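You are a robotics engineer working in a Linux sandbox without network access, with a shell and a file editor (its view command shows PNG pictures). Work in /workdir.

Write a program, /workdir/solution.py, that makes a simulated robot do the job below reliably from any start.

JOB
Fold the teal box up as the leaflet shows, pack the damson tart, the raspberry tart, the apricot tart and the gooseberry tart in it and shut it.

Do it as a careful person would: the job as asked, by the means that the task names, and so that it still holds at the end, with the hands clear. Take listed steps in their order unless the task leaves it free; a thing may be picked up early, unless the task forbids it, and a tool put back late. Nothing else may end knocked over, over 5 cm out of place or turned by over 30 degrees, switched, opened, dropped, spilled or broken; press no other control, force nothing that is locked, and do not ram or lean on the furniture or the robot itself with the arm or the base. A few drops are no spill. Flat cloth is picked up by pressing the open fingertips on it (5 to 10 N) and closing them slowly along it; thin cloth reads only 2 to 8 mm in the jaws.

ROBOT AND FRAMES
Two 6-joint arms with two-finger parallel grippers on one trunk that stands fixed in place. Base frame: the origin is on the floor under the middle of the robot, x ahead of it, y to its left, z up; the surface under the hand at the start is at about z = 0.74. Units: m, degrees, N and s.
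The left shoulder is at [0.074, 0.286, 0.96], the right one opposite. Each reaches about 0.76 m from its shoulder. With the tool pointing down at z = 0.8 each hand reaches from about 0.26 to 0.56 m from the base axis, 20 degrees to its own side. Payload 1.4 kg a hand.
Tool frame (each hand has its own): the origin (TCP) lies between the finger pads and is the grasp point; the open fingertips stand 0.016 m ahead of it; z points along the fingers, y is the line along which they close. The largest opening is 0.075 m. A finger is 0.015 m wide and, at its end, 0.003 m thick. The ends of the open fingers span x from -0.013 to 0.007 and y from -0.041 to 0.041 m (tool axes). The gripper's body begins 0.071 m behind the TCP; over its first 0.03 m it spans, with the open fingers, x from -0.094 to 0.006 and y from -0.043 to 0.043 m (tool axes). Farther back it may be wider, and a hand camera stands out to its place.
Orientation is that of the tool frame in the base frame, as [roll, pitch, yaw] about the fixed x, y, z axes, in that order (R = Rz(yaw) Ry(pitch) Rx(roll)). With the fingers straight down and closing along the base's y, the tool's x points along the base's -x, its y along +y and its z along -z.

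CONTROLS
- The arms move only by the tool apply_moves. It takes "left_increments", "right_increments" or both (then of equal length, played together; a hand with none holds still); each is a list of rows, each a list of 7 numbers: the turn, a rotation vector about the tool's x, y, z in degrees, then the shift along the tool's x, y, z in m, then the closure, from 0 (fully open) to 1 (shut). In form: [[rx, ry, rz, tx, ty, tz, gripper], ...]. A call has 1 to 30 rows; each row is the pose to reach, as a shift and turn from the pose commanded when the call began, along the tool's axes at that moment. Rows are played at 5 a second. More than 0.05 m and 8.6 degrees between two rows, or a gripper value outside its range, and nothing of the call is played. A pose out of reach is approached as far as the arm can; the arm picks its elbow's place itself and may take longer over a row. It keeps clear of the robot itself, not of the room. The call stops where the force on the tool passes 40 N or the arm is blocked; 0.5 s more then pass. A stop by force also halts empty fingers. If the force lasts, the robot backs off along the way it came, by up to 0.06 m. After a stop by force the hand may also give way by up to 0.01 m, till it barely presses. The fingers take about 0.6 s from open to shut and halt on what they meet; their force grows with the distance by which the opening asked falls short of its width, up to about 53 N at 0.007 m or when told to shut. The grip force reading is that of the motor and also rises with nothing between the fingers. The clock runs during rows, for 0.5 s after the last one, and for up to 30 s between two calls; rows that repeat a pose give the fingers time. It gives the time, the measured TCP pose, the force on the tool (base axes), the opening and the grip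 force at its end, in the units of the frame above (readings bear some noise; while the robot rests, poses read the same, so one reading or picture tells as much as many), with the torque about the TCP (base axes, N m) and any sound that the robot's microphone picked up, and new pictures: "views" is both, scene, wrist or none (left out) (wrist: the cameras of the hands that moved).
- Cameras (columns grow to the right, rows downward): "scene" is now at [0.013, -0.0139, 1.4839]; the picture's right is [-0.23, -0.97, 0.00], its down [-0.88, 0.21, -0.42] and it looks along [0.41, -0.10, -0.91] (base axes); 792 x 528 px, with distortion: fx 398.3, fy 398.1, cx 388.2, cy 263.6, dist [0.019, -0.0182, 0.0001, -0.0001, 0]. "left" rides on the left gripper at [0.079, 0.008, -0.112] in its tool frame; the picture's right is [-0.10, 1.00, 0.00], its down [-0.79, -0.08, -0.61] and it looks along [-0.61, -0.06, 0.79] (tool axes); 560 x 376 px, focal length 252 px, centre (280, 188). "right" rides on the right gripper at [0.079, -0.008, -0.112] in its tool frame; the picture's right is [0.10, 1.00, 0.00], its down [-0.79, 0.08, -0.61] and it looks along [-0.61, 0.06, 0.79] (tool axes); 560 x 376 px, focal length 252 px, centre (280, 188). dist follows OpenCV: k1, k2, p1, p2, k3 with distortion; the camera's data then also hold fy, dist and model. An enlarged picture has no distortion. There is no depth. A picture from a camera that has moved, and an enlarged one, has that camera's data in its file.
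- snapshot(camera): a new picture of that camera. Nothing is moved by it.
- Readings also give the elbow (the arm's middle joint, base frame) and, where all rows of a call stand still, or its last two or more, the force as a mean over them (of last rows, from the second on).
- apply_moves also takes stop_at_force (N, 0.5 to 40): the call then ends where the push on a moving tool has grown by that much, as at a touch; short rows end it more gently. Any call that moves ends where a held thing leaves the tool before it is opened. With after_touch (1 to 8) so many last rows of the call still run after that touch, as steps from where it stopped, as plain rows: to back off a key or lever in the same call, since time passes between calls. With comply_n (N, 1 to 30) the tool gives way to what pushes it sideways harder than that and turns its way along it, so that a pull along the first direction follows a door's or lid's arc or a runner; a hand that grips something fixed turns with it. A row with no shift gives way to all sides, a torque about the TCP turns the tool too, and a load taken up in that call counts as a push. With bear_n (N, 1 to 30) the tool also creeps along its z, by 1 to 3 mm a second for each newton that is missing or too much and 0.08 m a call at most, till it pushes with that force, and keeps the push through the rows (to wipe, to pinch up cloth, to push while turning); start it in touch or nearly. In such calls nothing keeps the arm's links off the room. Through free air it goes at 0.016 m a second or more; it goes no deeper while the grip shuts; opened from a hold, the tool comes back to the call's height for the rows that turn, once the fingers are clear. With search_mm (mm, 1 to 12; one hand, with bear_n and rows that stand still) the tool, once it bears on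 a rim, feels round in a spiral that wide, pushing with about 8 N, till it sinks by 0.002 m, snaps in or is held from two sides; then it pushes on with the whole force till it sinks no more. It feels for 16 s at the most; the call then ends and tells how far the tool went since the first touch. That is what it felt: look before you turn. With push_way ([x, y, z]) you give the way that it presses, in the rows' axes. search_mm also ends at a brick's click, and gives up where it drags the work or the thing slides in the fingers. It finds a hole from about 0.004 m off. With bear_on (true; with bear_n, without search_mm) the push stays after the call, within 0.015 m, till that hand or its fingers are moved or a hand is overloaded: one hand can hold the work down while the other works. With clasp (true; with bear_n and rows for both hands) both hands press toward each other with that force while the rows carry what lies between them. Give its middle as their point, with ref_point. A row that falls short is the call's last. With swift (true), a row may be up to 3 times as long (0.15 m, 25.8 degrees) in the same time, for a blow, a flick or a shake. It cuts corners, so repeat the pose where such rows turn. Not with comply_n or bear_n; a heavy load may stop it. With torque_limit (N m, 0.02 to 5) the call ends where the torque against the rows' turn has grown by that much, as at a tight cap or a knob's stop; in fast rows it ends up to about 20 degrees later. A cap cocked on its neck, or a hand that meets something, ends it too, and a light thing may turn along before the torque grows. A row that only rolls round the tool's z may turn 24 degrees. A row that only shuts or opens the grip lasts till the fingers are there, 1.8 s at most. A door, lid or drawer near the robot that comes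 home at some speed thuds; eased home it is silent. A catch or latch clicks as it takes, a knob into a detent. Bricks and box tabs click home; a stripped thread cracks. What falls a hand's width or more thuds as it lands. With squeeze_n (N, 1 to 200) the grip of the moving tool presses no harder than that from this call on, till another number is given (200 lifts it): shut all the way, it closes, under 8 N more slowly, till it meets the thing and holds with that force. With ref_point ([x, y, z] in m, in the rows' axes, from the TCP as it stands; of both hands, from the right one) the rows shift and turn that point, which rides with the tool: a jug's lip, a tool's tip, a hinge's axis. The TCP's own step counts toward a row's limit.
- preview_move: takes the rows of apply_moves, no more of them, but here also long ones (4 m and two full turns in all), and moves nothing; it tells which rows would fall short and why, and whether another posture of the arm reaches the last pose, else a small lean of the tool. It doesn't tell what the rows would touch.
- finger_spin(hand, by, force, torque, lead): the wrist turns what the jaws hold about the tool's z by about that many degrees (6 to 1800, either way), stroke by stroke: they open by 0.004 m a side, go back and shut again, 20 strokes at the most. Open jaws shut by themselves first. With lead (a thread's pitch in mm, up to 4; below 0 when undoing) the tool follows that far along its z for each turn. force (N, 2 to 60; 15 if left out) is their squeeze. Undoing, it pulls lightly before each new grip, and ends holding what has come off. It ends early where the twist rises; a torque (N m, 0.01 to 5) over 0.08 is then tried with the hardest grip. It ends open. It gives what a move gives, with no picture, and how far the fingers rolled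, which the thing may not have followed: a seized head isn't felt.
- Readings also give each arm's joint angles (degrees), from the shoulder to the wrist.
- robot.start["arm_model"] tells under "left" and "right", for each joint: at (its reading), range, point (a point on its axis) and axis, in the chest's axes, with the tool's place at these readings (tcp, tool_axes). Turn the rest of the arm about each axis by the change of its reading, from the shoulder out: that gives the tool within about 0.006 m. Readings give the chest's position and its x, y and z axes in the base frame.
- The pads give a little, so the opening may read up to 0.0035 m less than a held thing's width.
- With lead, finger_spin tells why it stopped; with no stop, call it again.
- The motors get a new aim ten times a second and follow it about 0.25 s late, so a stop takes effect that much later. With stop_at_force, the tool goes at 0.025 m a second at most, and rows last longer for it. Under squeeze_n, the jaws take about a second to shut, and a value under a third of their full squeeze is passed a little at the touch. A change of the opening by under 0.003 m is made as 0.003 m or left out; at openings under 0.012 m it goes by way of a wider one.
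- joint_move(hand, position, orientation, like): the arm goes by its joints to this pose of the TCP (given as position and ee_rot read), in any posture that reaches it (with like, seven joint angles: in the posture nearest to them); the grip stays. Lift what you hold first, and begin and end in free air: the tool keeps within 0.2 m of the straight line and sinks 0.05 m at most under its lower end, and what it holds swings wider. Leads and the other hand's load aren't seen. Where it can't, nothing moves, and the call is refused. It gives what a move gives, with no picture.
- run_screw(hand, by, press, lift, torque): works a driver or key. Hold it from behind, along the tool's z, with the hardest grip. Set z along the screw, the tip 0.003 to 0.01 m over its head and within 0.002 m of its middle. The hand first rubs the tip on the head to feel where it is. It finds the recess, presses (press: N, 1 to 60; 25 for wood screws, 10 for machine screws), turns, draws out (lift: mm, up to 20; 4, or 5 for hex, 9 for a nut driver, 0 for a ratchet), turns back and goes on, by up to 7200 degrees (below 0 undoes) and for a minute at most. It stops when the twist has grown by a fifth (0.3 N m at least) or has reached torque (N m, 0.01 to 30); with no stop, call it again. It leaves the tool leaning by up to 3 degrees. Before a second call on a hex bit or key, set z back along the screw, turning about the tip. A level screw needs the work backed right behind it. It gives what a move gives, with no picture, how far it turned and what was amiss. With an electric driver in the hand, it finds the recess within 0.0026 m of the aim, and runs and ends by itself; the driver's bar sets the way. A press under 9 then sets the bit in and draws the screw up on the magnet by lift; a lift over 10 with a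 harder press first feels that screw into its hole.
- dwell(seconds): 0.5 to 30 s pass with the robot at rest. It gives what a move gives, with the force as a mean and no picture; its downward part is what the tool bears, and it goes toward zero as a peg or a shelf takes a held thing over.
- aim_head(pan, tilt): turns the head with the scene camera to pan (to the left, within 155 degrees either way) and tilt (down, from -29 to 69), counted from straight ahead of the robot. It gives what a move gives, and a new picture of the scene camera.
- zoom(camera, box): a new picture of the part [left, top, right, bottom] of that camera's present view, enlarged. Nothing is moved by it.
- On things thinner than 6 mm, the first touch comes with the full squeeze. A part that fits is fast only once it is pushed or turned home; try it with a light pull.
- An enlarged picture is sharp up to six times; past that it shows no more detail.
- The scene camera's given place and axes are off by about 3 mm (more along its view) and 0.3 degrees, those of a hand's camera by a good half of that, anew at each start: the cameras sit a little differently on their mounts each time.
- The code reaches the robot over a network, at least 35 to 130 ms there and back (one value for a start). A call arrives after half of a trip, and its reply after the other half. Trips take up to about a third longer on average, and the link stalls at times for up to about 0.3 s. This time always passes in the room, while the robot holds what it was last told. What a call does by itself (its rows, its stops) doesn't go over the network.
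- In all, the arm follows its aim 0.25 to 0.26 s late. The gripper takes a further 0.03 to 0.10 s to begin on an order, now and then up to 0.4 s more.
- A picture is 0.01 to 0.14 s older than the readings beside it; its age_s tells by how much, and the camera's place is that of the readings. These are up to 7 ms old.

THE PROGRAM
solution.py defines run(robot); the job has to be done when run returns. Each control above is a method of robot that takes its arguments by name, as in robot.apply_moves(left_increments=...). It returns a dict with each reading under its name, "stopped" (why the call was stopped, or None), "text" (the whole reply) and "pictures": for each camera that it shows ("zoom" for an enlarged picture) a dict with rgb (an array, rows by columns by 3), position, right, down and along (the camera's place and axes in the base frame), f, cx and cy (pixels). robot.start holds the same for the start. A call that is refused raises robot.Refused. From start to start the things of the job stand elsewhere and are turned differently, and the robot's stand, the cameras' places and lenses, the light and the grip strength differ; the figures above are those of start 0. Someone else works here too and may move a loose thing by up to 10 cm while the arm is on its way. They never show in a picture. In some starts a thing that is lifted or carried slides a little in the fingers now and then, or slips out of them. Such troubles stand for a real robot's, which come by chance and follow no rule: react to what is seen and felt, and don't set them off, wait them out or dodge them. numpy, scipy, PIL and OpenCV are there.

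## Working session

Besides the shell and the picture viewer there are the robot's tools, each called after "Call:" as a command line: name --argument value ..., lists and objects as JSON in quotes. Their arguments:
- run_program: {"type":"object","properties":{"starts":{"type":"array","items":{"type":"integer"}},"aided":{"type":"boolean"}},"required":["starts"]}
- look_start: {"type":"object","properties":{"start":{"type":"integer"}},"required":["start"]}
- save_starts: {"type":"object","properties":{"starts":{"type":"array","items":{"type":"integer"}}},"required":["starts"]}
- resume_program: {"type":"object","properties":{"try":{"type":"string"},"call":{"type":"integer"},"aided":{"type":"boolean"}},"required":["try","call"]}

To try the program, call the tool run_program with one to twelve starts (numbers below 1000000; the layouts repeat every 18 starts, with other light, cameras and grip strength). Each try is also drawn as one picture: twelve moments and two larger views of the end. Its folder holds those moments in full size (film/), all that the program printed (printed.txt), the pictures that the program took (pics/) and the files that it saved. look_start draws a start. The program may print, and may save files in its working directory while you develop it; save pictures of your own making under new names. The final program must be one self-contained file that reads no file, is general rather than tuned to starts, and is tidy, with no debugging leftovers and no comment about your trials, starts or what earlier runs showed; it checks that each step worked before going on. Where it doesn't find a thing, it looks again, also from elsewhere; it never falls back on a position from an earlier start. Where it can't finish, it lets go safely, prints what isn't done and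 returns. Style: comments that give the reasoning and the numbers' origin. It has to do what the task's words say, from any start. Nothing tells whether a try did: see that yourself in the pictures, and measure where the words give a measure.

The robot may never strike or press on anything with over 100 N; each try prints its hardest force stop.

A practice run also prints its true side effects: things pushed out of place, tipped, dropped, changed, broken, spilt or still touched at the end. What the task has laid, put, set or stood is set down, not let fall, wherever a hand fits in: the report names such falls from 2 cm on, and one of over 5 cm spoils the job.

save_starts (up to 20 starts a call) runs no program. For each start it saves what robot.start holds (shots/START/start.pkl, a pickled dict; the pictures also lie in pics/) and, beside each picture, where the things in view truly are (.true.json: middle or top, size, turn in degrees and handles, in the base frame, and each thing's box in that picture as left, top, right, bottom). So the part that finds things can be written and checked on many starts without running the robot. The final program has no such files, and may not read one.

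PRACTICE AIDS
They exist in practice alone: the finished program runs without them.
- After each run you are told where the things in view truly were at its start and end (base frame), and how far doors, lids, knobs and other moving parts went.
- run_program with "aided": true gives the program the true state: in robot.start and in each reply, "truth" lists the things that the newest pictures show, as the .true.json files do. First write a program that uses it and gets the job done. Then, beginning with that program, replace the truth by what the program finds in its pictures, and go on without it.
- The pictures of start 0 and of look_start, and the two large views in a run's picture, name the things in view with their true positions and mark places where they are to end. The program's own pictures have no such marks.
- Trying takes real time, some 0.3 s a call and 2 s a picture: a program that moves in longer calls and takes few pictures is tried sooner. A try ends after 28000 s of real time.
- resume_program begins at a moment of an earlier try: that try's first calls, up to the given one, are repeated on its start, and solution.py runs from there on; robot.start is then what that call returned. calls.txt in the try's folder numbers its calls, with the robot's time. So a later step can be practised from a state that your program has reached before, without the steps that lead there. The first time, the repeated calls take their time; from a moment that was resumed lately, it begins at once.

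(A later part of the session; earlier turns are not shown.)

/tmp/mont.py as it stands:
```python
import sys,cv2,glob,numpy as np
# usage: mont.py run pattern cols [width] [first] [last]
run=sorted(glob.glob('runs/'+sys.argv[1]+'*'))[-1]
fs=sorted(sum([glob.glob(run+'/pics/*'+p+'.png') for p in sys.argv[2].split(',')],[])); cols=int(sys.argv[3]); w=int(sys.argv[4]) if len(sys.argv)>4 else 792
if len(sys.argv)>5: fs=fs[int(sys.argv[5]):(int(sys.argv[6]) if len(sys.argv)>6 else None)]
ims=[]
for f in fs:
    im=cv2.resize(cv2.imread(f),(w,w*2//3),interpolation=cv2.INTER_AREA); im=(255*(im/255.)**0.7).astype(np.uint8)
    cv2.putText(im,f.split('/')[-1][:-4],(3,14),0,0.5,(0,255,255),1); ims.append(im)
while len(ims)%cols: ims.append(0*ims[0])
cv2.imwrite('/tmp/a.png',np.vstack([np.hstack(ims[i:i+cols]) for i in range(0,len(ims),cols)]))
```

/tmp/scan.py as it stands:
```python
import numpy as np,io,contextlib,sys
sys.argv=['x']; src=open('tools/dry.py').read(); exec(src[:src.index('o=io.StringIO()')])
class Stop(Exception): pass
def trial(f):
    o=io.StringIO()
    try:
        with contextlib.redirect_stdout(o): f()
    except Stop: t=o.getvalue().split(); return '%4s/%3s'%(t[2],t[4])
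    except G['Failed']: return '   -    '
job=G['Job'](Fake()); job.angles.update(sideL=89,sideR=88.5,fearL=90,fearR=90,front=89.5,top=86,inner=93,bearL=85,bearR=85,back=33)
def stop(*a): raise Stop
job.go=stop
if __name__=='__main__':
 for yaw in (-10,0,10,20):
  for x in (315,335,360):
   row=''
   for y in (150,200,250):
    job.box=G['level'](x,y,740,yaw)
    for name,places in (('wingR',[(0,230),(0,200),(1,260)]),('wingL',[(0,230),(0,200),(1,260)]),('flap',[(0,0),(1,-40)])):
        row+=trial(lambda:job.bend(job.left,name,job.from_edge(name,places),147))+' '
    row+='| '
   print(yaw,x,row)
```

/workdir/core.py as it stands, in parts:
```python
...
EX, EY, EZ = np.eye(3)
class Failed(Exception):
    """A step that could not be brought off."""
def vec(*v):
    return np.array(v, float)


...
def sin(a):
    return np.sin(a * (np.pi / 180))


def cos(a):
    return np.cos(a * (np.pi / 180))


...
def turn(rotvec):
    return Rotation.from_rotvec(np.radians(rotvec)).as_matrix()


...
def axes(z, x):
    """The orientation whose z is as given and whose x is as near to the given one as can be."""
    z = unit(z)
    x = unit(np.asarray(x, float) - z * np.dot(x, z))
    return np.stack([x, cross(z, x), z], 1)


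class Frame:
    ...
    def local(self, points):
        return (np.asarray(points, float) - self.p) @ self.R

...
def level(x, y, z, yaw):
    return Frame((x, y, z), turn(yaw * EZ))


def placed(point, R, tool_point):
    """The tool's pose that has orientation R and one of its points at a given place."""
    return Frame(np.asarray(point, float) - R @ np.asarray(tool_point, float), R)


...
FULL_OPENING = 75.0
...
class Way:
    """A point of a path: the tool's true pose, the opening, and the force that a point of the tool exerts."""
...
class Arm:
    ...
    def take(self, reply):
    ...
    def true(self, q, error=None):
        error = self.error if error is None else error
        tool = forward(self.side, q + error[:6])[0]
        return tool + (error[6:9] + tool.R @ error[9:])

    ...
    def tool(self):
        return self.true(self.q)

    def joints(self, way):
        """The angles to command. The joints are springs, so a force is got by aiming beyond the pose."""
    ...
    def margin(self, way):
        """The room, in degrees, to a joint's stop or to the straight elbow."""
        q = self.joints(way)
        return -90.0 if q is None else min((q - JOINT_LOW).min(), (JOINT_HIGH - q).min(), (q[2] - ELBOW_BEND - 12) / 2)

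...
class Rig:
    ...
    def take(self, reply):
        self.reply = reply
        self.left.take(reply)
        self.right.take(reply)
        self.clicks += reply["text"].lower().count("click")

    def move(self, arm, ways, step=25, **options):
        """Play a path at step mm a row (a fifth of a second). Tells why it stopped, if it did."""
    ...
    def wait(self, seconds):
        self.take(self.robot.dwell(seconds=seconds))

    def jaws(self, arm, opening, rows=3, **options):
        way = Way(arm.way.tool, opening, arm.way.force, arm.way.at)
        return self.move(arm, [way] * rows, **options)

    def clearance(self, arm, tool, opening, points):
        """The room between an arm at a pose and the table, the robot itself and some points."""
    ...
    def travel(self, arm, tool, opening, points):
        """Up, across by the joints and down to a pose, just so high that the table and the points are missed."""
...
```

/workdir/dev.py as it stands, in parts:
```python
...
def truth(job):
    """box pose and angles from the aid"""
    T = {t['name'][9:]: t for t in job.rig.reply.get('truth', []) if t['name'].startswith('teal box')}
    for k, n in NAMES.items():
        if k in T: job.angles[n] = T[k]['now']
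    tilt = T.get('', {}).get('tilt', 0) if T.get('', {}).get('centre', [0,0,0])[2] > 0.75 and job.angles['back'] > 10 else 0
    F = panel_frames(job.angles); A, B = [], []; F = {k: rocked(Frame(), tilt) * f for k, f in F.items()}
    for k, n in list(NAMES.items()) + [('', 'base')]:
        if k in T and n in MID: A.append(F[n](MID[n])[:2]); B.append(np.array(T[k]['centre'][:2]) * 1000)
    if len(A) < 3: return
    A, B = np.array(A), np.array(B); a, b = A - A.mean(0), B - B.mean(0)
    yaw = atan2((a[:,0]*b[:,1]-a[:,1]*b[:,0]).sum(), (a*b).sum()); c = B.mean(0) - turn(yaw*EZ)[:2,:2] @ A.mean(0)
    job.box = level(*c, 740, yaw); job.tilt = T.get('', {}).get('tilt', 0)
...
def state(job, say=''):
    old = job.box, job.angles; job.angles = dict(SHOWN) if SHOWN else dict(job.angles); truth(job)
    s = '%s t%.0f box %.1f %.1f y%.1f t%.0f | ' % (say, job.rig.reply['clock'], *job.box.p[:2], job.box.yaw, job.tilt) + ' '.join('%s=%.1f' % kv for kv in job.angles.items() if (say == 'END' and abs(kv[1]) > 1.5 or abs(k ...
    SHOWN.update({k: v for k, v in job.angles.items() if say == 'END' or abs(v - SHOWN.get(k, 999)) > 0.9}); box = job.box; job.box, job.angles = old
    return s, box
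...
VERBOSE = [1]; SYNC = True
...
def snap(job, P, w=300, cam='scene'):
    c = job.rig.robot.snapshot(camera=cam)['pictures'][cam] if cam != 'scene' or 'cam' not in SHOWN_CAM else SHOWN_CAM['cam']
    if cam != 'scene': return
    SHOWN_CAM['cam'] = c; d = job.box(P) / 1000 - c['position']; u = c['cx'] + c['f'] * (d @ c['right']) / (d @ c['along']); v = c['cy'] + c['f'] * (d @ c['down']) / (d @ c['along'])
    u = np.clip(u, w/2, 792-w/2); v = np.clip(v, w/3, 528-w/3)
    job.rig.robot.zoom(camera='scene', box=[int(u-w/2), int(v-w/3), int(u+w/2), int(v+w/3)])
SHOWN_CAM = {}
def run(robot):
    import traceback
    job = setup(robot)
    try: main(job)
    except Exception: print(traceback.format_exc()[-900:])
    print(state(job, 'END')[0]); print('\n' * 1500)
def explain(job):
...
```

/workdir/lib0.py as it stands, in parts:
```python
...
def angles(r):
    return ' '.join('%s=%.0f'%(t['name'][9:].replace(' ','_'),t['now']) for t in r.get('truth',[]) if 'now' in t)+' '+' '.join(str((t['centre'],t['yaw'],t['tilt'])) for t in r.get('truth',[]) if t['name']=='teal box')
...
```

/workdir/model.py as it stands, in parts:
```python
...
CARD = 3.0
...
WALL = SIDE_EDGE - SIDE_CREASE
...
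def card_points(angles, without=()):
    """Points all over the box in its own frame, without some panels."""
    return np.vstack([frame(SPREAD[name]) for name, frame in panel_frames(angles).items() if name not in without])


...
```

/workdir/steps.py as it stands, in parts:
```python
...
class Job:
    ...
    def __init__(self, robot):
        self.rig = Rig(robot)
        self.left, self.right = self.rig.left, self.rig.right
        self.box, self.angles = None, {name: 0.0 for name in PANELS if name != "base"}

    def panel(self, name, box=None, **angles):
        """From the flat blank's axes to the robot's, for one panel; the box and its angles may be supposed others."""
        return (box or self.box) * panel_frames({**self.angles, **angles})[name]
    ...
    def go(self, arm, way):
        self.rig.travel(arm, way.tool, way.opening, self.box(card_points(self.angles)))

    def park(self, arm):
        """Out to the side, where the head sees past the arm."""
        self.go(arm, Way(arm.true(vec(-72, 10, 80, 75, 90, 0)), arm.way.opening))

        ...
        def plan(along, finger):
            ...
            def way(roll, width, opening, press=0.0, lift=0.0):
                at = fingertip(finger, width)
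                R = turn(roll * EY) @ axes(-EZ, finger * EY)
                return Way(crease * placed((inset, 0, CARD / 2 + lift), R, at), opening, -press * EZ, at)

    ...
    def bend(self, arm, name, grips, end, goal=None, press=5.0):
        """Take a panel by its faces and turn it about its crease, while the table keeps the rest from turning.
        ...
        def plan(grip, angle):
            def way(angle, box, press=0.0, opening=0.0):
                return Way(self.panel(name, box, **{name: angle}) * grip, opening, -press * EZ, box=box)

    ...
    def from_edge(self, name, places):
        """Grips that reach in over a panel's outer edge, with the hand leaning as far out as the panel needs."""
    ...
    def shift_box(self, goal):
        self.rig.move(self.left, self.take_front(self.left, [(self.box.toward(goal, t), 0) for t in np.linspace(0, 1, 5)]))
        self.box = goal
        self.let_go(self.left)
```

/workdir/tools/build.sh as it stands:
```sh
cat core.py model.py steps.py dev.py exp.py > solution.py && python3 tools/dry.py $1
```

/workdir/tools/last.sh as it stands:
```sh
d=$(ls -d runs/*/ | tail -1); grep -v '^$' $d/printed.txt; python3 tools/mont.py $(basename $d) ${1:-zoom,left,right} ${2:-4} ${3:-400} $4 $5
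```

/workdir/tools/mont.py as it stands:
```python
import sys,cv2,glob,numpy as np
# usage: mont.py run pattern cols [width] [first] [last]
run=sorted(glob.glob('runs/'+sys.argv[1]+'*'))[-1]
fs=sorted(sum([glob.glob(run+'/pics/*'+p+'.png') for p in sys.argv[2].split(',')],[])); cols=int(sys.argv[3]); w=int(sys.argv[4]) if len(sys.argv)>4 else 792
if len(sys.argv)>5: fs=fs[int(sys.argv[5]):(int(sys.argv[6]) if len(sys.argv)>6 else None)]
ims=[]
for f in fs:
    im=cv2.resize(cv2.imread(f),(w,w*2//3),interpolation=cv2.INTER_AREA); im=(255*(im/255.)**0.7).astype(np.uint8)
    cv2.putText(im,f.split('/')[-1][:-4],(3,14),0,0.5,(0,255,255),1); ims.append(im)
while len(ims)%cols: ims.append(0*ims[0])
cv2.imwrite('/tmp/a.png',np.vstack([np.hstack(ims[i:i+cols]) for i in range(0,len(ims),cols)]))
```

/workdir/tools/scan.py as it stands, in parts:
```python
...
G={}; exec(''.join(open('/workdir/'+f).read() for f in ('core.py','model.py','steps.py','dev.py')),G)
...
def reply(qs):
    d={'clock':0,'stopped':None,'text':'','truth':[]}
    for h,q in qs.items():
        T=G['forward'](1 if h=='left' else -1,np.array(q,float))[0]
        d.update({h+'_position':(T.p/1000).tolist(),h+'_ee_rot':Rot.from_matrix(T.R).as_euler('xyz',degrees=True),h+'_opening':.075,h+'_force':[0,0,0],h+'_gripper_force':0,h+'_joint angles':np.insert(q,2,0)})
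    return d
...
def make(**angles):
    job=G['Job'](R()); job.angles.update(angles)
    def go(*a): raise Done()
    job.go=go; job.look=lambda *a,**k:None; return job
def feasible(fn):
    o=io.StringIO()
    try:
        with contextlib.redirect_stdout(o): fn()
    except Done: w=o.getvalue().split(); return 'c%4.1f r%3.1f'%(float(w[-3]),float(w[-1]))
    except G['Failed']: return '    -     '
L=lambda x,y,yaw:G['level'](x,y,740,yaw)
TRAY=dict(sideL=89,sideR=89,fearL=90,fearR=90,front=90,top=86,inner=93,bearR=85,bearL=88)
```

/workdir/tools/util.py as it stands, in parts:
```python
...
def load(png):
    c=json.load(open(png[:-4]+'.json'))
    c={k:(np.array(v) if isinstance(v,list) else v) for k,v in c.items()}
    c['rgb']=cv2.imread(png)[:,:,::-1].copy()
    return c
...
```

```bash
cd /workdir && cat > /tmp/s7.py <<'E'
import sys; sys.path.insert(0,'/workdir/tools')
from scan import *
from multiprocessing import Pool
def why(job,arm,plans,without,angles=None):
    fr=G['panel_frames'](job.angles); pts=G['card_points'](job.angles,without); best=(-999,)
    for cost,ways in plans:
        worst=(99,)
        for i,w in enumerate(ways):
            m=arm.margin(w)
            if m<worst[0]:
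                q=arm.joints(w); worst=(m,i,'far' if q is None else 'q%d'%(np.minimum(q-G['JOINT_LOW'],G['JOINT_HIGH']-q).argmin()+1) if (q[2]-25.76)/2>m+.01 else 'straight')
            if worst[0]<=best[0]: break
        if worst[0]<=best[0]: continue
        for i,w in enumerate(ways):
            if arm.margin(w)<-89: continue
            c=w.tool(G['hand_outline'](w.opening))
            worst=min(worst,(c[:,2].min()-740,i,'table'),(G['body_gap'](c),i,'body'),(job.rig.clearance(arm,w.tool,w.opening,(w.box or job.box)(pts))+.01,i,'card'))
            if worst[0]<=best[0]: break
        best=max(best,worst+(cost,))
    job.out='%4.0f@%2d %-5.5s c%.0f'%best; raise G['Failed']()
def one(a):
    name,x,y,yaw=a; job=make(**TRAY,back=32,lid=-3,wingL=17 if name!='flap' else 86,wingR=17 if name!='flap' else 86); job.box=L(x,y,yaw)
    job.choose=lambda *a:why(job,*a)
    feasible(lambda:job.bend(job.left,name,job.from_edge(name,[(0,0),(1,-40),(1,40)] if name=='flap' else [(0,235),(1,205),(1,260)]),148)); return job.out
with Pool(2) as p:
  for n in ('wingL','wingR','flap'):
    Y=(-15,0,15,30,45,60); print(n,Y)
    for x,y in ((350,140),(350,260),(420,140),(420,260)):
        print(x,y,' | '.join(p.map(one,[(n,x,y,yaw) for yaw in Y])),flush=True)
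E
time python3 /tmp/s7.py
```

```text
wingL (-15, 0, 15, 30, 45, 60)
350 140   -2@14 q4    c8 |   -0@14 q4    c7 |  -20@ 8 body  c6 |  -33@ 1 body  c8 |  -40@ 1 body  c8 |  -40@ 1 body  c8
350 260   -5@14 q4    c7 |   -3@14 q4    c7 |  -11@14 q4    c7 |  -33@ 1 body  c8 |  -40@ 1 body  c8 |  -40@ 1 body  c8
420 140  -23@14 table c8 |  -13@14 q4    c6 |   -4@14 q4    c8 |   -1@ 8 body  c5 |  -13@14 card  c6 |  -15@14 card  c7
420 260  -16@14 q4    c6 |  -13@14 q4    c5 |   -6@14 table c7 |   -1@14 q4    c4 |   -1@14 card  c5 |  -15@14 card  c7
wingR (-15, 0, 15, 30, 45, 60)
350 140   -8@ 0 q4    c7 |    0@ 0 q4    c6 |  -13@14 card  c6 |  -25@ 0 q4    c8 |  -42@14 body  c8 |  -57@14 body  c8
350 260    3@ 0 q4    c5 |    3@ 0 q4    c5 |    2@ 0 q4    c5 |   -7@14 body  c6 |  -38@14 body  c8 |  -57@14 body  c8
420 140  -90@ 0 far   c4 |  -90@ 0 far   c4 |    1@ 2 card  c8 |  -12@ 0 q4    c4 |  -24@14 body  c6 |  -21@14 body  c7
420 260  -90@ 0 far   c4 |  -90@ 0 far   c4 |  -90@ 0 far   c4 |   -2@14 card  c8 |  -19@14 body  c5 |  -21@14 body  c7
flap (-15, 0, 15, 30, 45, 60)
350 140   -1@ 0 q4    c3 |    3@14 card  c3 |  -11@14 card  c4 |  -17@14 card  c4 |  -19@ 8 body  c3 |  -67@ 8 body  c6
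350 260  -19@ 0 q4    c4 |   -4@14 card  c5 |  -10@14 card  c6 |  -18@14 card  c4 |  -17@14 card  c4 |  -17@14 card  c4
420 140   -4@14 card  c5 |    3@14 card  c3 |    7@14 card  c3 |   -2@ 8 body  c3 |  -17@14 card  c4 |  -23@14 table c6
420 260  -23@14 table c6 |   -4@14 card  c5 |    3@14 card  c3 |   -1@17 body  c3 |  -11@11 body  c3 |  -17@14 card  c4
real	0m35.346s
user	1m7.881s
sys	0m0.162s
```

```bash
cd /workdir && cat > exp.py <<'E'
def main(job):
    job.box=level(348,202,740,12); job.angles.update(sideL=89,sideR=88.5,fearL=90,fearR=90,front=89.5,top=86,inner=93,bearR=85,bearL=88,wingL=17,wingR=86,back=32,lid=-3); job.look(); rig=job.rig
    VERBOSE[0]=0
    def see(t):
        job.park(job.left); job.rig.take(rig.robot.snapshot(camera='scene')) if 0 else rig.wait(.5); snap(job,(0,150,30),300); job.look(); print(state(job,t)[0])
    job.shift_box(level(420,220,740,30)); see('shift')
    job.bend(job.left,'wingL',job.from_edge('wingL',[(0,235),(1,205),(1,260)]),148); see('wing')
    job.shift_box(level(420,140,740,15)); see('shift')
    job.bend(job.left,'flap',job.from_edge('flap',[(0,0),(1,-40),(1,40)]),148); see('flap')
E
sh tools/build.sh; tail -3 runs/046_start2/calls.txt; sed -n 175,184p runs/046_start2/calls.txt
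```

```text
#plan cost 0.0 room 8.0
#plan cost 4.4 room 3.9
#plan cost 0.0 room 8.0
#plan cost 1.8 room 7.0
END t107 box 420.0 140.0 y15.0 t0 | front=89.5 top=86.0 inner=93.0 back=32.0 lid=-3.0 sideR=88.5 fearR=90.0 bearR=85.0 wingR=86.0 sideL=89.0 fearL=90.0 bearL=88.0 wingL=17.0
190 524.5 s apply_moves
191 525.4 s apply_moves
192 526.5 s aim_head
175 484.4 s apply_moves
176 485.7 s apply_moves
177 492.4 s apply_moves
178 495.8 s apply_moves
179 502.5 s apply_moves
180 503.7 s apply_moves
181 504.8 s aim_head
182 508.7 s apply_moves
183 509.6 s apply_moves
184 511.4 s apply_moves
```

```bash
cd /workdir && python3 - <<'E'
s=open('dev.py').read()
s=s.replace("SHOWN_CAM = {}\n","""SHOWN_CAM = {}
def see(job, t='', P=(0, 100, 30), w=300, park=True):
    if park:
        for arm in (job.left, job.right):
            if abs(arm.q[0] + 72) > 3: job.park(arm)
    r = job.rig.robot.aim_head(pan=20, tilt=62); job.rig.take(r); SHOWN_CAM['cam'] = r['pictures']['scene']; job.look(); snap(job, P, w); print(state(job, t)[0], 'clicks', job.rig.clicks)
""")
open('dev.py','w').write(s)
E
cat > exp.py <<'E'
def main(job):
    job.box=level(348,202,740,12); job.angles.update(sideL=89,sideR=88.5,fearL=90,fearR=90,front=89.5,top=86,inner=93,bearR=85,bearL=88,wingL=17,wingR=86,back=32,lid=-3); job.look(); rig=job.rig
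    VERBOSE[0]=0
    job.shift_box(level(420,220,740,30)); see(job,'shift')
    job.bend(job.left,'wingL',job.from_edge('wingL',[(0,235),(1,205),(1,260)]),148); see(job,'wing')
    job.shift_box(level(420,140,740,15)); see(job,'shift')
    job.bend(job.left,'flap',job.from_edge('flap',[(0,0),(1,-40),(1,40)]),148); see(job,'flap')
E
sh tools/build.sh
```

```text
#plan cost 0.0 room 8.0
#plan cost 4.4 room 3.9
#plan cost 0.0 room 8.0
#plan cost 1.8 room 7.0
END t110 box 420.0 140.0 y15.0 t0 | front=89.5 top=86.0 inner=93.0 back=32.0 lid=-3.0 sideR=88.5 fearR=90.0 bearR=85.0 wingR=86.0 sideL=89.0 fearL=90.0 bearL=88.0 wingL=17.0
```

Call:
resume_program --try "046_start2" --call 181 --aided true

```text
start 2: the program ran to its end; ended at 652 s after 52 calls; force stops 0; side effects: none; picture: runs/050_start2/film.png
truly, at the start (base frame, m): teal box middle [0.435, 0.058, 0.741], turned 6.0 degrees; damson tart middle [0.435, -0.321, 0.761], turned -39.0 degrees; teal box inside top [0.435, 0.06, 0.743], turned 6.0 degrees; raspberry tart middle [0.501, -0.374, 0.761], turned -16.0 degrees; apricot tart middle [0.492, -0.251, 0.761], turned 7.0 degrees; gooseberry tart middle [0.557, -0.304, 0.761], turned 30.0 degrees; teal box left side middle [0.33, 0.048, 0.741], turned to 0.0 degrees (shut 90.0, open 0.0); teal box left front ear middle [0.341, -0.064, 0.741], turned to -0.0 degrees (shut 90.0, open 0.0); teal box left back ear middle [0.319, 0.158, 0.741], turned to 0.0 degrees (shut 90.0, open 0.0); teal box front wall middle [0.446, -0.052, 0.741], turned to -0.0 degrees (shut 90.0, open 0.0); teal box back wall middle [0.424, 0.169, 0.741], turned to -0.0 degrees (shut 90.0, open 0.0); cooling board middle [0.496, -0.312, 0.746],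 turned -39.0 degrees; teal box wall top middle [0.448, -0.079, 0.741], turned to -0.0 degrees (shut 90.0, open 0.0); teal box inner wall middle [0.451, -0.106, 0.741], turned to 0.0 degrees (shut 90.0, open 0.0); teal box left lid wing middle [0.319, 0.268, 0.741], turned to 0.0 degrees (shut 90.0, open 0.0); teal box right side middle [0.54, 0.069, 0.741], turned to 0.0 degrees (shut 90.0, open 0.0)
truly, at the end (base frame, m): teal box middle [0.42, 0.139, 0.741], turned 15.0 degrees; damson tart middle [0.435, -0.321, 0.761], turned -39.0 degrees; teal box inside top [0.42, 0.141, 0.743], turned 15.0 degrees; raspberry tart middle [0.501, -0.374, 0.761], turned -16.0 degrees; apricot tart middle [0.492, -0.251, 0.761], turned 7.0 degrees; gooseberry tart middle [0.557, -0.304, 0.761], turned 30.0 degrees; teal box lid flap middle [0.351, 0.39, 0.866], turned to 84.8 degrees (shut 90.0, open 0.0); teal box left lid wing middle [0.294, 0.303, 0.825], turned to 84.7 degrees (shut 90.0, open 0.0); teal box lid middle [0.368, 0.33, 0.807], turned to -1.1 degrees (shut 90.0, open 0.0); teal box right lid wing middle [0.445, 0.345, 0.825], turned to 86.1 degrees (shut 90.0, open 0.0)
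truly, parts that move: teal box left side turns from 90 (shut) to 0 (open) degrees: 0 at the start, 0 to 89.4 on the way, 89.4 at the end; teal box left front ear turns from 90 (shut) to 0 (open) degrees: -0 at the start, -0 to -0 on the way, -0 at the end; teal box left back ear turns from 90 (shut) to 0 (open) degrees: 0 at the start, 0 to 88.2 on the way, 88.1 at the end; teal box front wall turns from 90 (shut) to 0 (open) degrees: -0 at the start, -0 to 89.6 on the way, 89.4 at the end; teal box back wall turns from 90 (shut) to 0 (open) degrees: -0 at the start, -0 to 32 on the way, 31.1 at the end; teal box wall top turns from 90 (shut) to 0 (open) degrees: -0 at the start, -0 to 83.9 on the way, 82.3 at the end; teal box inner wall turns from 90 (shut) to 0 (open) degrees: 0 at the start, 0 to 97.4 on the way, 96.8 at the end; teal box left lid wing turns from 90 (shut) to 0 (open) degrees: 0 at the start, 0 to 146.4 on the way, 84.7 at the end
#plan cost 0.0 room 8.0
shift t540 box 419.9 217.3 y29.6 t0 |  clicks 0
#plan cost 4.4 room 3.8
wing t586 box 421.3 218.2 y30.1 t0 | flap=1.4 wingL=84.7 clicks 0
#plan cost 0.0 room 8.0
shift t612 box 419.5 141.6 y15.3 t0 |  clicks 0
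#plan cost 1.7 room 7.3
flap t652 box 419.9 139.5 y15.3 t0 | lid=-1.1 flap=84.8 clicks 0
END t652 box 419.9 139.5 y15.3 t0 | front=89.5 top=86.0 inner=93.0 back=32.0 flap=84.8 sideR=88.5 fearR=90.0 bearR=85.0 wingR=86.1 sideL=89.4 fearL=90.0 bearL=88.2 wingL=84.7
```

```bash
cd /workdir && sh tools/last.sh zoom 2 600 >/dev/null; tail -3 runs/050_start2/calls.txt
```

```text
231 650.5 s apply_moves
232 651.7 s aim_head
233 651.8 s zoom
```

View /tmp/a.png

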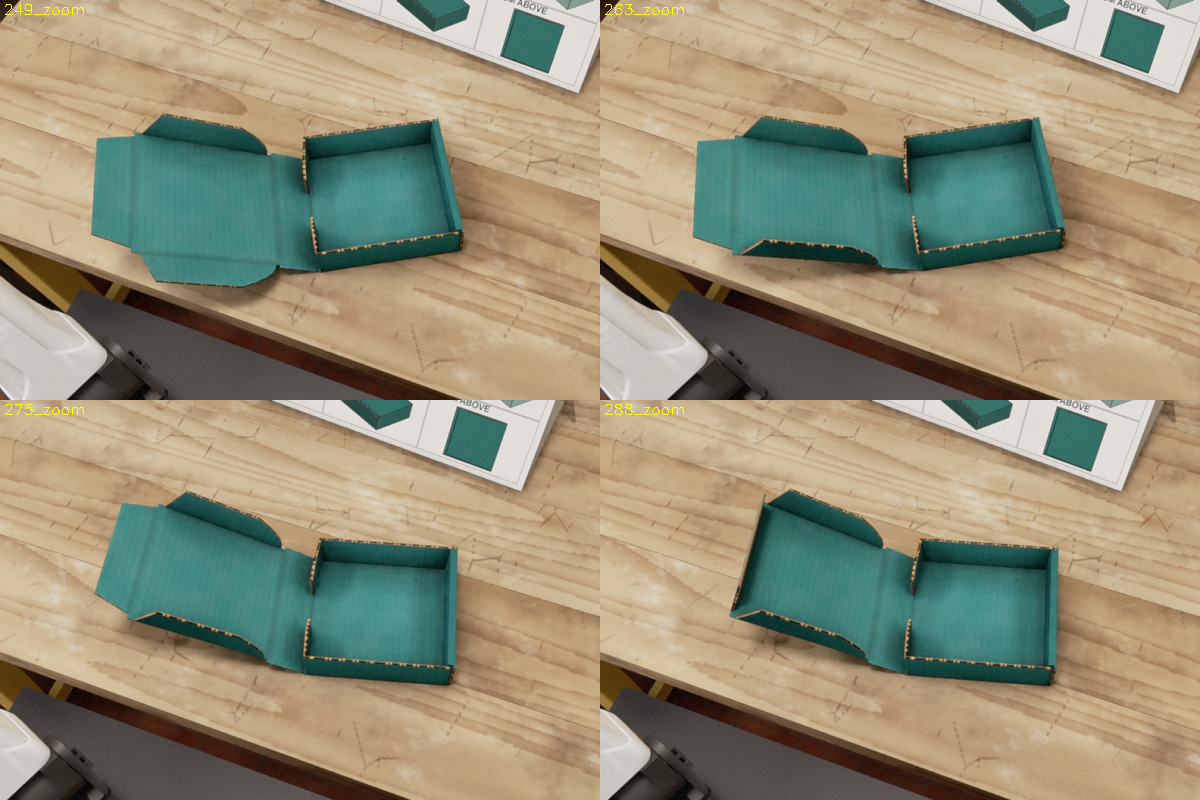

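```bash
cd /workdir && python3 - <<'E'
import json,glob,numpy as np
for s in range(18):
    f=sorted(glob.glob(f'shots/{s}/pics/*scene*.true.json'))[0]; T=json.load(open(f)); T=T if isinstance(T,list) else T['things'] if 'things' in T else T
    T={t['name']:t for t in T}
    g=lambda n:'(%d,%d)'%tuple(round(v*1000) for v in T[n]['centre'][:2]) if n in T else '?'
    print(s,'box',g('teal box'),T.get('teal box',{}).get('yaw'),T.get('teal box',{}).get('foot_top_z'),'board',g('cooling board'),T.get('cooling board',{}).get('yaw'),*[g(n+' tart') for n in('damson','raspberry','apricot','gooseberry')],[n for n in T if not n.startswith('teal') and 'tart' not in n and 'board' not in n])
E
python3 - <<'E'
import cv2,numpy as np,glob
ims=[cv2.resize(cv2.imread(sorted(glob.glob(f'/workdir/shots/{s}/pics/*scene*.png'))[0]),(396,264),interpolation=cv2.INTER_AREA) for s in range(16)]
cv2.imwrite('/tmp/a.png',np.vstack([np.hstack(ims[i:i+4]) for i in range(0,16,4)]))
E
```

```text
0 box (368,126) 37.0 [0.74, 0.743] board (385,-278) -147.0 (396,-217) (326,-263) (445,-292) (375,-338) []
1 box (476,154) -13.0 [0.74, 0.743] board (347,-135) -101.0 (311,-85) (295,-167) (400,-103) (383,-185) []
2 box (435,58) 6.0 [0.74, 0.743] board (496,-312) -39.0 (435,-321) (501,-374) (492,-251) (557,-304) []
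3 box (518,296) -12.0 [0.74, 0.743] board (507,-89) 27.0 (489,-148) (564,-110) (449,-68) (524,-30) []
4 box (325,297) 14.0 [0.74, 0.743] board (475,-127) -174.0 (512,-78) (429,-87) (522,-167) (438,-176) []
5 box (426,81) -25.0 [0.74, 0.743] board (364,-286) 38.0 (359,-348) (425,-296) (304,-276) (370,-225) []
6 box (347,221) -36.0 [0.74, 0.743] board ? None (572,-270) (570,-186) (482,-272) (480,-188) []
7 box (488,114) -16.0 [0.74, 0.743] board (460,-323) 12.0 (429,-376) (511,-358) (410,-288) (492,-270) []
8 box (388,35) -2.0 [0.74, 0.743] board ? None (526,-325) (598,-369) (574,-248) (645,-293) []
9 box (341,189) 35.0 [0.74, 0.743] board (446,-209) -64.0 (388,-190) (424,-266) (469,-151) (505,-227) []
10 box (314,326) 19.0 [0.74, 0.743] board (412,-154) -18.0 (358,-183) (438,-210) (387,-98) (467,-124) []
11 box (344,268) -15.0 [0.74, 0.743] board ? None (503,-49) (421,-64) (520,-137) (437,-153) []
12 box (434,338) -5.0 [0.74, 0.743] board (379,-45) -149.0 (392,15) (319,-28) (438,-63) (365,-105) []
13 box (408,82) 13.0 [0.74, 0.743] board (380,-303) 137.0 (442,-299) (381,-241) (380,-364) (319,-307) []
14 box (468,136) -23.0 [0.74, 0.743] board ? None (483,-315) (544,-257) (422,-249) (483,-192) []
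15 box (328,156) -5.0 [0.74, 0.743] board ? None (567,-119) (576,-36) (477,-109) (487,-26) []
16 box (350,87) 52.0 [0.74, 0.743] board ? None (505,-209) (427,-176) (470,-292) (392,-259) []
17 box (463,248) 17.0 [0.74, 0.743] board ? None (386,-218) (460,-179) (343,-139) (417,-99) []
```

View /tmp/a.png

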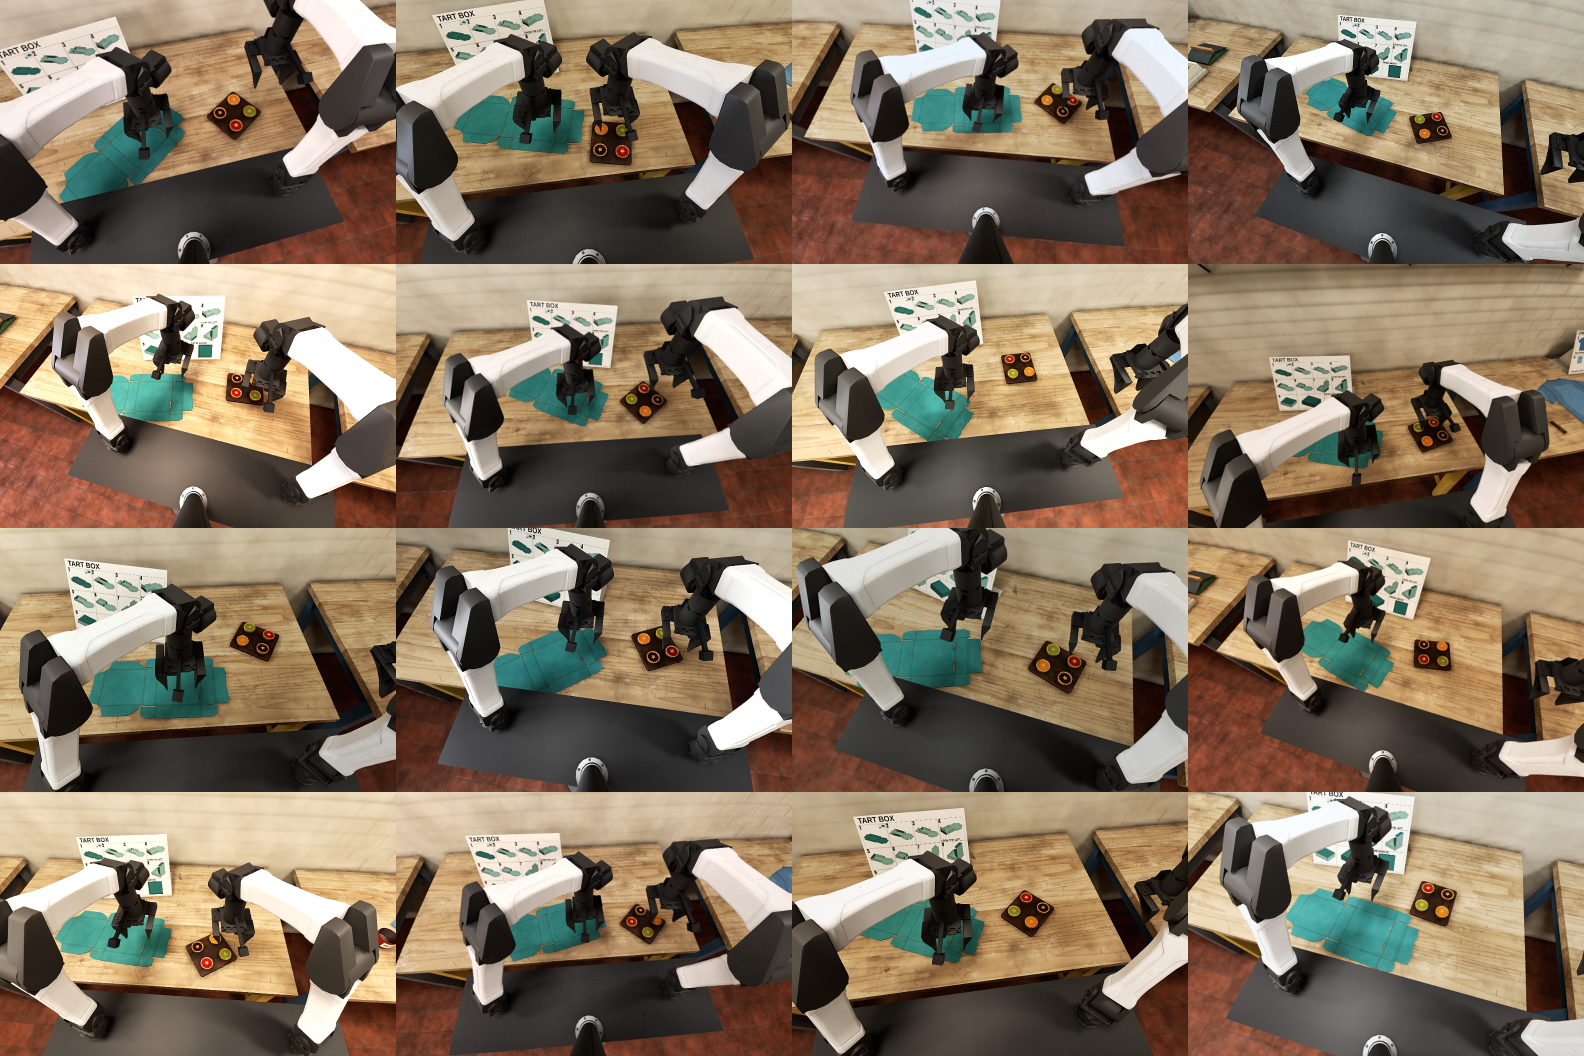

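```bash
cd /workdir && cat >> steps.py <<'E'

    # ------------------------------------------------------------ packing

    def tart_plans(self, name, box):
        """Ways to carry a tart into the box: (cost, arm, ways), the best first."""
        start = self.tarts[name]
        others = [place for other, place in self.tarts.items() if other != name]
        points = np.vstack([box(card_points(self.angles)), self.things] + [TART_SKIN + place for place in others])
        spots = [box((x, y, CARD)) for x in (-SPOT, SPOT) for y in (-SPOT, SPOT)]
        spots = [spot for spot in spots if all(np.linalg.norm(spot - place) > TART_WIDTH + 4 for place in others)]
        plans = []
        for arm in (self.right, self.left):
            for pitch in (0, 12, 24, 36, 44):
                def grasp(place, heading, rise=0.0):
                    """The pads are on the tart's middle, and the fingers' lowest corner is 4 mm over its underside."""
                    R = turn(heading * EZ) @ axes(-EZ, -EX) @ turn(-pitch * EY)
                    return placed(place + (rise + 4 + 7 * cos(pitch) + 6 * sin(pitch)) * EZ, R, (0, 0, 9))

                def graded(place, opening):
                    found = []
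                    for heading in range(-120, 121, 15):
                        room = min(8, *(arm.margin(Way(grasp(place, heading, rise))) for rise in (0, 65)))
                        for rise in (0, 20, 45):
                            if room > 0:
                                room = min(room, self.rig.clearance(arm, grasp(place, heading, rise), opening, points))
                        if room > 0:
                            found.append((8 - room + abs(heading) / 60, heading, place))
                    return sorted(found, key=lambda entry: entry[0])[:2]

                picks = graded(start, FULL_OPENING)
                for put_cost, end, spot in sum((graded(spot, TART_WIDTH + 10) for spot in spots if picks), []):
                    for pick_cost, heading, _ in picks:
                        # Low over the other tarts as far as the box, so that a slip would be a short fall.
                        low, high = start[2] + TART_HEIGHT + 10, box.p[2] + WALL + 15
                        ways = [Way(grasp(start, heading, 45), FULL_OPENING), Way(grasp(start, heading), FULL_OPENING)]
                        for t in np.linspace(0, 1, 13):
                            place = start + t * (spot - start)
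                            place[2] = high if np.abs(box.local(place)[:2]).max() < 175 else low
                            ways.append(Way(grasp(place, heading + t * (end - heading)), 0))
                        ways += [Way(grasp(spot, end, -0.5), 0), Way(grasp(spot, end, 65), TART_WIDTH + 10)]
                        if min(map(arm.margin, ways)) > 0 and all(
                                self.rig.clearance(arm, way.tool, TART_WIDTH, points) > 4 for way in ways[2:-2]):
                            reach = np.linalg.norm(spot - vec(60, 300 * arm.side, 740))
                            plans.append((pick_cost + put_cost + pitch / 8 - reach / 15, arm, ways))
                            break
        return sorted(plans, key=lambda plan: plan[0])

    def pack(self, name):
        plans = self.tart_plans(name, self.box)
        if not plans:
            raise Failed("no hand can bring the %s tart into the box" % name)
        _, arm, ways = plans[0]
        rig = self.rig
        self.go(arm, ways[0])
        rig.move(arm, ways[1:2] * 2, step=10, squeeze_n=3)
        rig.jaws(arm, TART_WIDTH + 8, rows=1)
        rig.jaws(arm, 0, rows=1)
        rig.move(arm, ways[2:-2], step=20)
        rig.move(arm, ways[-2:-1] * 2, step=8)
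        rig.jaws(arm, ways[-1].opening, rows=3)
        rig.move(arm, ways[-1:], step=12)
E
cat >> model.py <<'E'


TART_WIDTH, TART_HEIGHT = 52.0, 18.0
TART_SKIN = np.array([(r * cos(a), r * sin(a), z) for r, z in ((26, 18), (26, 8), (13, 18)) for a in range(0, 360, 20)])
SPOT = 35.0  # leaves 18 mm between the tarts, and 12 mm to the lid's wings and flap
E
python3 - <<'E'
s=open('/workdir/steps.py').read()
s=s.replace('''if name != "base"}

    def panel''','''if name != "base"}
        self.tarts, self.things = {}, np.zeros((0, 3))

    def panel''')
s=s.replace("self.rig.travel(arm, way.tool, way.opening, self.box(card_points(self.angles)))","""points = [self.box(card_points(self.angles)), self.things] + [TART_SKIN + place for place in self.tarts.values()]
        self.rig.travel(arm, way.tool, way.opening, np.vstack(points))""")
open('/workdir/steps.py','w').write(s)
s=open('/workdir/dev.py').read()
s=s.replace('''    """box pose and angles from the aid"""
''','''    """box pose and angles from the aid"""
    for t in job.rig.reply.get('truth', []):
        if t['name'].endswith('tart'): job.tarts[t['name'].split()[0]] = vec(*t['centre']) * 1000 - 9 * EZ
''')
open('/workdir/dev.py','w').write(s)
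E
cat > /tmp/s8.py <<'E'
import sys,time; sys.path.insert(0,'/workdir/tools')
from scan import *
from multiprocessing import Pool
TARTS={2:[(435,-321),(501,-374),(492,-251),(557,-304)],8:[(526,-325),(598,-369),(574,-248),(645,-293)],12:[(392,15),(319,-28),(438,-63),(365,-105)],3:[(489,-148),(564,-110),(449,-68),(524,-30)],15:[(567,-119),(576,-36),(477,-109),(487,-26)]}
def one(a):
    s,x,y,yaw=a; job=make(**TRAY,back=32,lid=-3,wingL=86,wingR=86,flap=86); job.box=L(x,y,yaw); job.tarts={i:np.array([*p,752.]) for i,p in enumerate(TARTS[s])}; out=[]
    for i in range(4):
        p=job.tart_plans(i,job.box)
        if not p: out.append('  -  '); continue
        c,arm,w=p[0]; T=w[-2].tool; job.tarts[i]=np.array([*T((0,0,9))[:2],743]); out.append('%s%2d/%1d'%(arm.name[0],round(np.degrees(np.arccos(-T.R[2,2]))),min(9,len(p))))
    return ' '.join(out)
t=time.time()
with Pool(2) as p:
  for s,poses in {2:[(420,140,15),(360,60,0),(360,140,0)],8:[(360,140,0),(380,40,0),(360,-40,0)],12:[(380,210,0),(420,210,0)],3:[(360,140,0),(420,140,15)],15:[(360,140,0),(420,140,15)]}.items():
    for q,r in zip(poses,p.map(one,[(s,*q) for q in poses])): print(s,q,r,flush=True)
print(time.time()-t)
E
python3 /tmp/s8.py
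```

```text
2 (420, 140, 15) r36/9 r24/9 r36/8 r12/6
2 (360, 60, 0) r12/9 r 0/9 r 0/9 r 0/7
2 (360, 140, 0) r36/9 r24/9 r36/9 r12/7
8 (360, 140, 0) r36/9 r24/9 r36/9 r36/1
8 (380, 40, 0) r12/9 r24/9 r 0/9 r36/1
8 (360, -40, 0) r12/9 r36/9 r 0/9 r36/1
12 (380, 210, 0) r24/9 r36/9 l24/9 l 0/6
12 (420, 210, 0) r36/9 r36/9 l24/9 l 0/8
3 (360, 140, 0) r36/9 r24/9 r36/9 r24/9
3 (420, 140, 15) r36/9 r24/9 r36/9 r24/9
15 (360, 140, 0) r36/9 r36/9 r36/9 r12/9
15 (420, 140, 15) r36/9 r36/9 r24/9 r12/9
10.572375535964966
```

```bash
cd /workdir && cat > exp.py <<'E'
def main(job):
    job.box=level(420,139.5,740,15.3); job.angles.update(sideL=89,sideR=88.5,fearL=90,fearR=90,front=89.5,top=86,inner=93,bearR=85,bearL=88,wingL=85,wingR=86,back=32,lid=-1,flap=85); rig=job.rig
    job.tarts={n:vec(*p,752) for n,p in dict(damson=(435,-321),raspberry=(501,-374),apricot=(492,-251),gooseberry=(557,-304)).items()}
    job.look()
    for n in ('damson','raspberry','apricot','gooseberry'):
        VERBOSE[0]=n=='damson'; job.pack(n); see(job,n,(0,0,0),200); print({k:job.box.local(v).round() for k,v in job.tarts.items() if k==n})
E
sh tools/build.sh
```

```text
END t134 box 420.0 139.5 y15.3 t0 | front=89.5 top=86.0 inner=93.0 back=32.0 flap=85.0 sideR=88.5 fearR=90.0 bearR=85.0 wingR=86.0 sideL=89.0 fearL=90.0 bearL=88.0 wingL=85.0
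```

Call:
resume_program --try "050_start2" --call 232 --aided true

```text
start 2: the program ran to its end; ended at 798 s after 51 calls; force stops 0; side effects: none; picture: runs/051_start2/film.png
truly, at the start (base frame, m): teal box middle [0.435, 0.058, 0.741], turned 6.0 degrees; damson tart middle [0.435, -0.321, 0.761], turned -39.0 degrees; teal box inside top [0.435, 0.06, 0.743], turned 6.0 degrees; raspberry tart middle [0.501, -0.374, 0.761], turned -16.0 degrees; apricot tart middle [0.492, -0.251, 0.761], turned 7.0 degrees; gooseberry tart middle [0.557, -0.304, 0.761], turned 30.0 degrees; teal box left side middle [0.33, 0.048, 0.741], turned to 0.0 degrees (shut 90.0, open 0.0); teal box left front ear middle [0.341, -0.064, 0.741], turned to -0.0 degrees (shut 90.0, open 0.0); teal box left back ear middle [0.319, 0.158, 0.741], turned to 0.0 degrees (shut 90.0, open 0.0); teal box front wall middle [0.446, -0.052, 0.741], turned to -0.0 degrees (shut 90.0, open 0.0); teal box back wall middle [0.424, 0.169, 0.741], turned to -0.0 degrees (shut 90.0, open 0.0); cooling board middle [0.496, -0.312, 0.746], turned -39.0 degrees; teal box wall top middle [0.448, -0.079, 0.741], turned to -0.0 degrees (shut 90.0, open 0.0); teal box inner wall middle [0.451, -0.106, 0.741], turned to 0.0 degrees (shut 90.0, open 0.0); teal box left lid wing middle [0.319, 0.268, 0.741], turned to 0.0 degrees (shut 90.0, open 0.0); teal box right side middle [0.54, 0.069, 0.741], turned to 0.0 degrees (shut 90.0, open 0.0)
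truly, at the end (base frame, m): teal box middle [0.42, 0.137, 0.741], turned 15.0 degrees; damson tart middle [0.379, 0.161, 0.752], turned -9.0 degrees; teal box inside top [0.42, 0.139, 0.743], turned 15.0 degrees; raspberry tart middle [0.464, 0.112, 0.752], turned -15.0 degrees; apricot tart middle [0.45, 0.179, 0.752], turned 21.0 degrees; gooseberry tart middle [0.397, 0.091, 0.752], turned 30.0 degrees; teal box lid flap middle [0.351, 0.389, 0.865], turned to 84.8 degrees (shut 90.0, open 0.0); teal box left lid wing middle [0.293, 0.301, 0.824], turned to 84.7 degrees (shut 90.0, open 0.0); teal box lid middle [0.367, 0.328, 0.807], turned to -1.2 degrees (shut 90.0, open 0.0); teal box right lid wing middle [0.445, 0.343, 0.824], turned to 86.1 degrees (shut 90.0, open 0.0)
truly, parts that move: teal box left side turns from 90 (shut) to 0 (open) degrees: 0 at the start, 0 to 89.4 on the way, 89.4 at the end; teal box left front ear turns from 90 (shut) to 0 (open) degrees: -0 at the start, -0 to 89.6 on the way, 89.6 at the end; teal box left back ear turns from 90 (shut) to 0 (open) degrees: 0 at the start, 0 to 88.2 on the way, 88.1 at the end; teal box front wall turns from 90 (shut) to 0 (open) degrees: -0 at the start, -0 to 89.6 on the way, 89.5 at the end; teal box back wall turns from 90 (shut) to 0 (open) degrees: -0 at the start, -0 to 32 on the way, 31 at the end; teal box wall top turns from 90 (shut) to 0 (open) degrees: -0 at the start, -0 to 83.9 on the way, 82.3 at the end; teal box inner wall turns from 90 (shut) to 0 (open) degrees: 0 at the start, 0 to 97.4 on the way, 96.8 at the end; teal box left lid wing turns from 90 (shut) to 0 (open) degrees: 0 at the start, 0 to 146.4 on the way, 84.7 at the end
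 -0.] o44.8 g2  
pack:r t674 box 420.0 138.7 y15.2 t0 |  | at [-32.3  38.2  12.5] e [-0.1  1.7  3.6] F [-9. -8.  6.] o44.2 g13  
pack:r t675 box 420.0 139.0 y15.2 t0 |  | at [-31.8  37.1  10.5] e [0.5 0.9 1.5] F [-0.  0.  2.] o62.4 g0  
pack:r t677 box 420.0 139.0 y15.2 t0 |  | at [-30.6  37.8  73.5] e [ 1.6  1.6 -0.9] F [-10.  -8.  -0.] o62.4 g0  
go:r t688 box 419.9 139.5 y15.3 t0 |  | at [-464.2 -669.5  284.5] e [-1.5  0.  -0.3] F [-0. -3.  1.] o62.4 g0  
damson t689 box 419.9 139.5 y15.3 t0 |  clicks 0
{'damson': array([-33.,  33.,   3.])}
raspberry t724 box 419.8 139.4 y15.2 t0 |  clicks 0
{'raspberry': array([ 35., -37.,   3.])}
apricot t762 box 419.8 139.4 y15.2 t0 |  clicks 0
{'apricot': array([39., 32.,  3.])}
gooseberry t797 box 419.7 137.8 y15.4 t0 |  clicks 0
{'gooseberry': array([-34., -39.,   3.])}
END t797 box 419.7 137.8 y15.4 t0 | front=89.5 top=82.3 inner=96.8 back=32.0 flap=84.8 sideR=89.5 fearR=90.0 bearR=85.0 wingR=86.1 sideL=89.4 fearL=90.0 bearL=88.0 wingL=84.7
```

```bash
cd /workdir && sh tools/last.sh zoom 2 500 | cut -c1-170 | head -20; tail -2 runs/051_start2/calls.txt
```

```text
go:r t660 box 419.9 139.1 y15.3 t0 |  | at [-102.9 -447.8   63.8] e [1.4 0.7 0.3] F [-2.  0.  2.] o74.9 g0  
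pack:r t662 box 419.9 139.1 y15.3 t0 |  | at [-103.6 -447.4   19.6] e [0.7 1.1 1.2] F [-0. -0.  2.] o74.9 g0  
pack:r t663 box 419.9 139.1 y15.3 t0 |  | at [-103.7 -448.1   19.4] e [0.6 0.4 1. ] F [-2.  1.  0.] o60.2 g0  
pack:r t665 box 419.9 139.1 y15.3 t0 |  | at [-103.4 -447.5   19.2] e [0.9 1.  0.8] F [-2.  0.  1.] o46.7 g11  
pack:r t671 box 420.0 138.7 y15.2 t0 | sideR=89.5 | at [-32.1  36.3  68.8] e [ 0.1 -0.2 -0.8] F [-10.  -9.  -0.] o44.8 g2  
pack:r t674 box 420.0 138.7 y15.2 t0 |  | at [-32.3  38.2  12.5] e [-0.1  1.7  3.6] F [-9. -8.  6.] o44.2 g13  
pack:r t675 box 420.0 139.0 y15.2 t0 |  | at [-31.8  37.1  10.5] e [0.5 0.9 1.5] F [-0.  0.  2.] o62.4 g0  
pack:r t677 box 420.0 139.0 y15.2 t0 |  | at [-30.6  37.8  73.5] e [ 1.6  1.6 -0.9] F [-10.  -8.  -0.] o62.4 g0  
go:r t688 box 419.9 139.5 y15.3 t0 |  | at [-464.2 -669.5  284.5] e [-1.5  0.  -0.3] F [-0. -3.  1.] o62.4 g0  
damson t689 box 419.9 139.5 y15.3 t0 |  clicks 0
{'damson': array([-33.,  33.,   3.])}
raspberry t724 box 419.8 139.4 y15.2 t0 |  clicks 0
{'raspberry': array([ 35., -37.,   3.])}
apricot t762 box 419.8 139.4 y15.2 t0 |  clicks 0
{'apricot': array([39., 32.,  3.])}
gooseberry t797 box 419.7 137.8 y15.4 t0 |  clicks 0
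{'gooseberry': array([-34., -39.,   3.])}
END t797 box 419.7 137.8 y15.4 t0 | front=89.5 top=82.3 inner=96.8 back=32.0 flap=84.8 sideR=89.5 fearR=90.0 bearR=85.0 wingR=86.1 sideL=89.4 fearL=90.0 bearL=88.0 wingL=
282 797.4 s aim_head
283 797.6 s zoom
```

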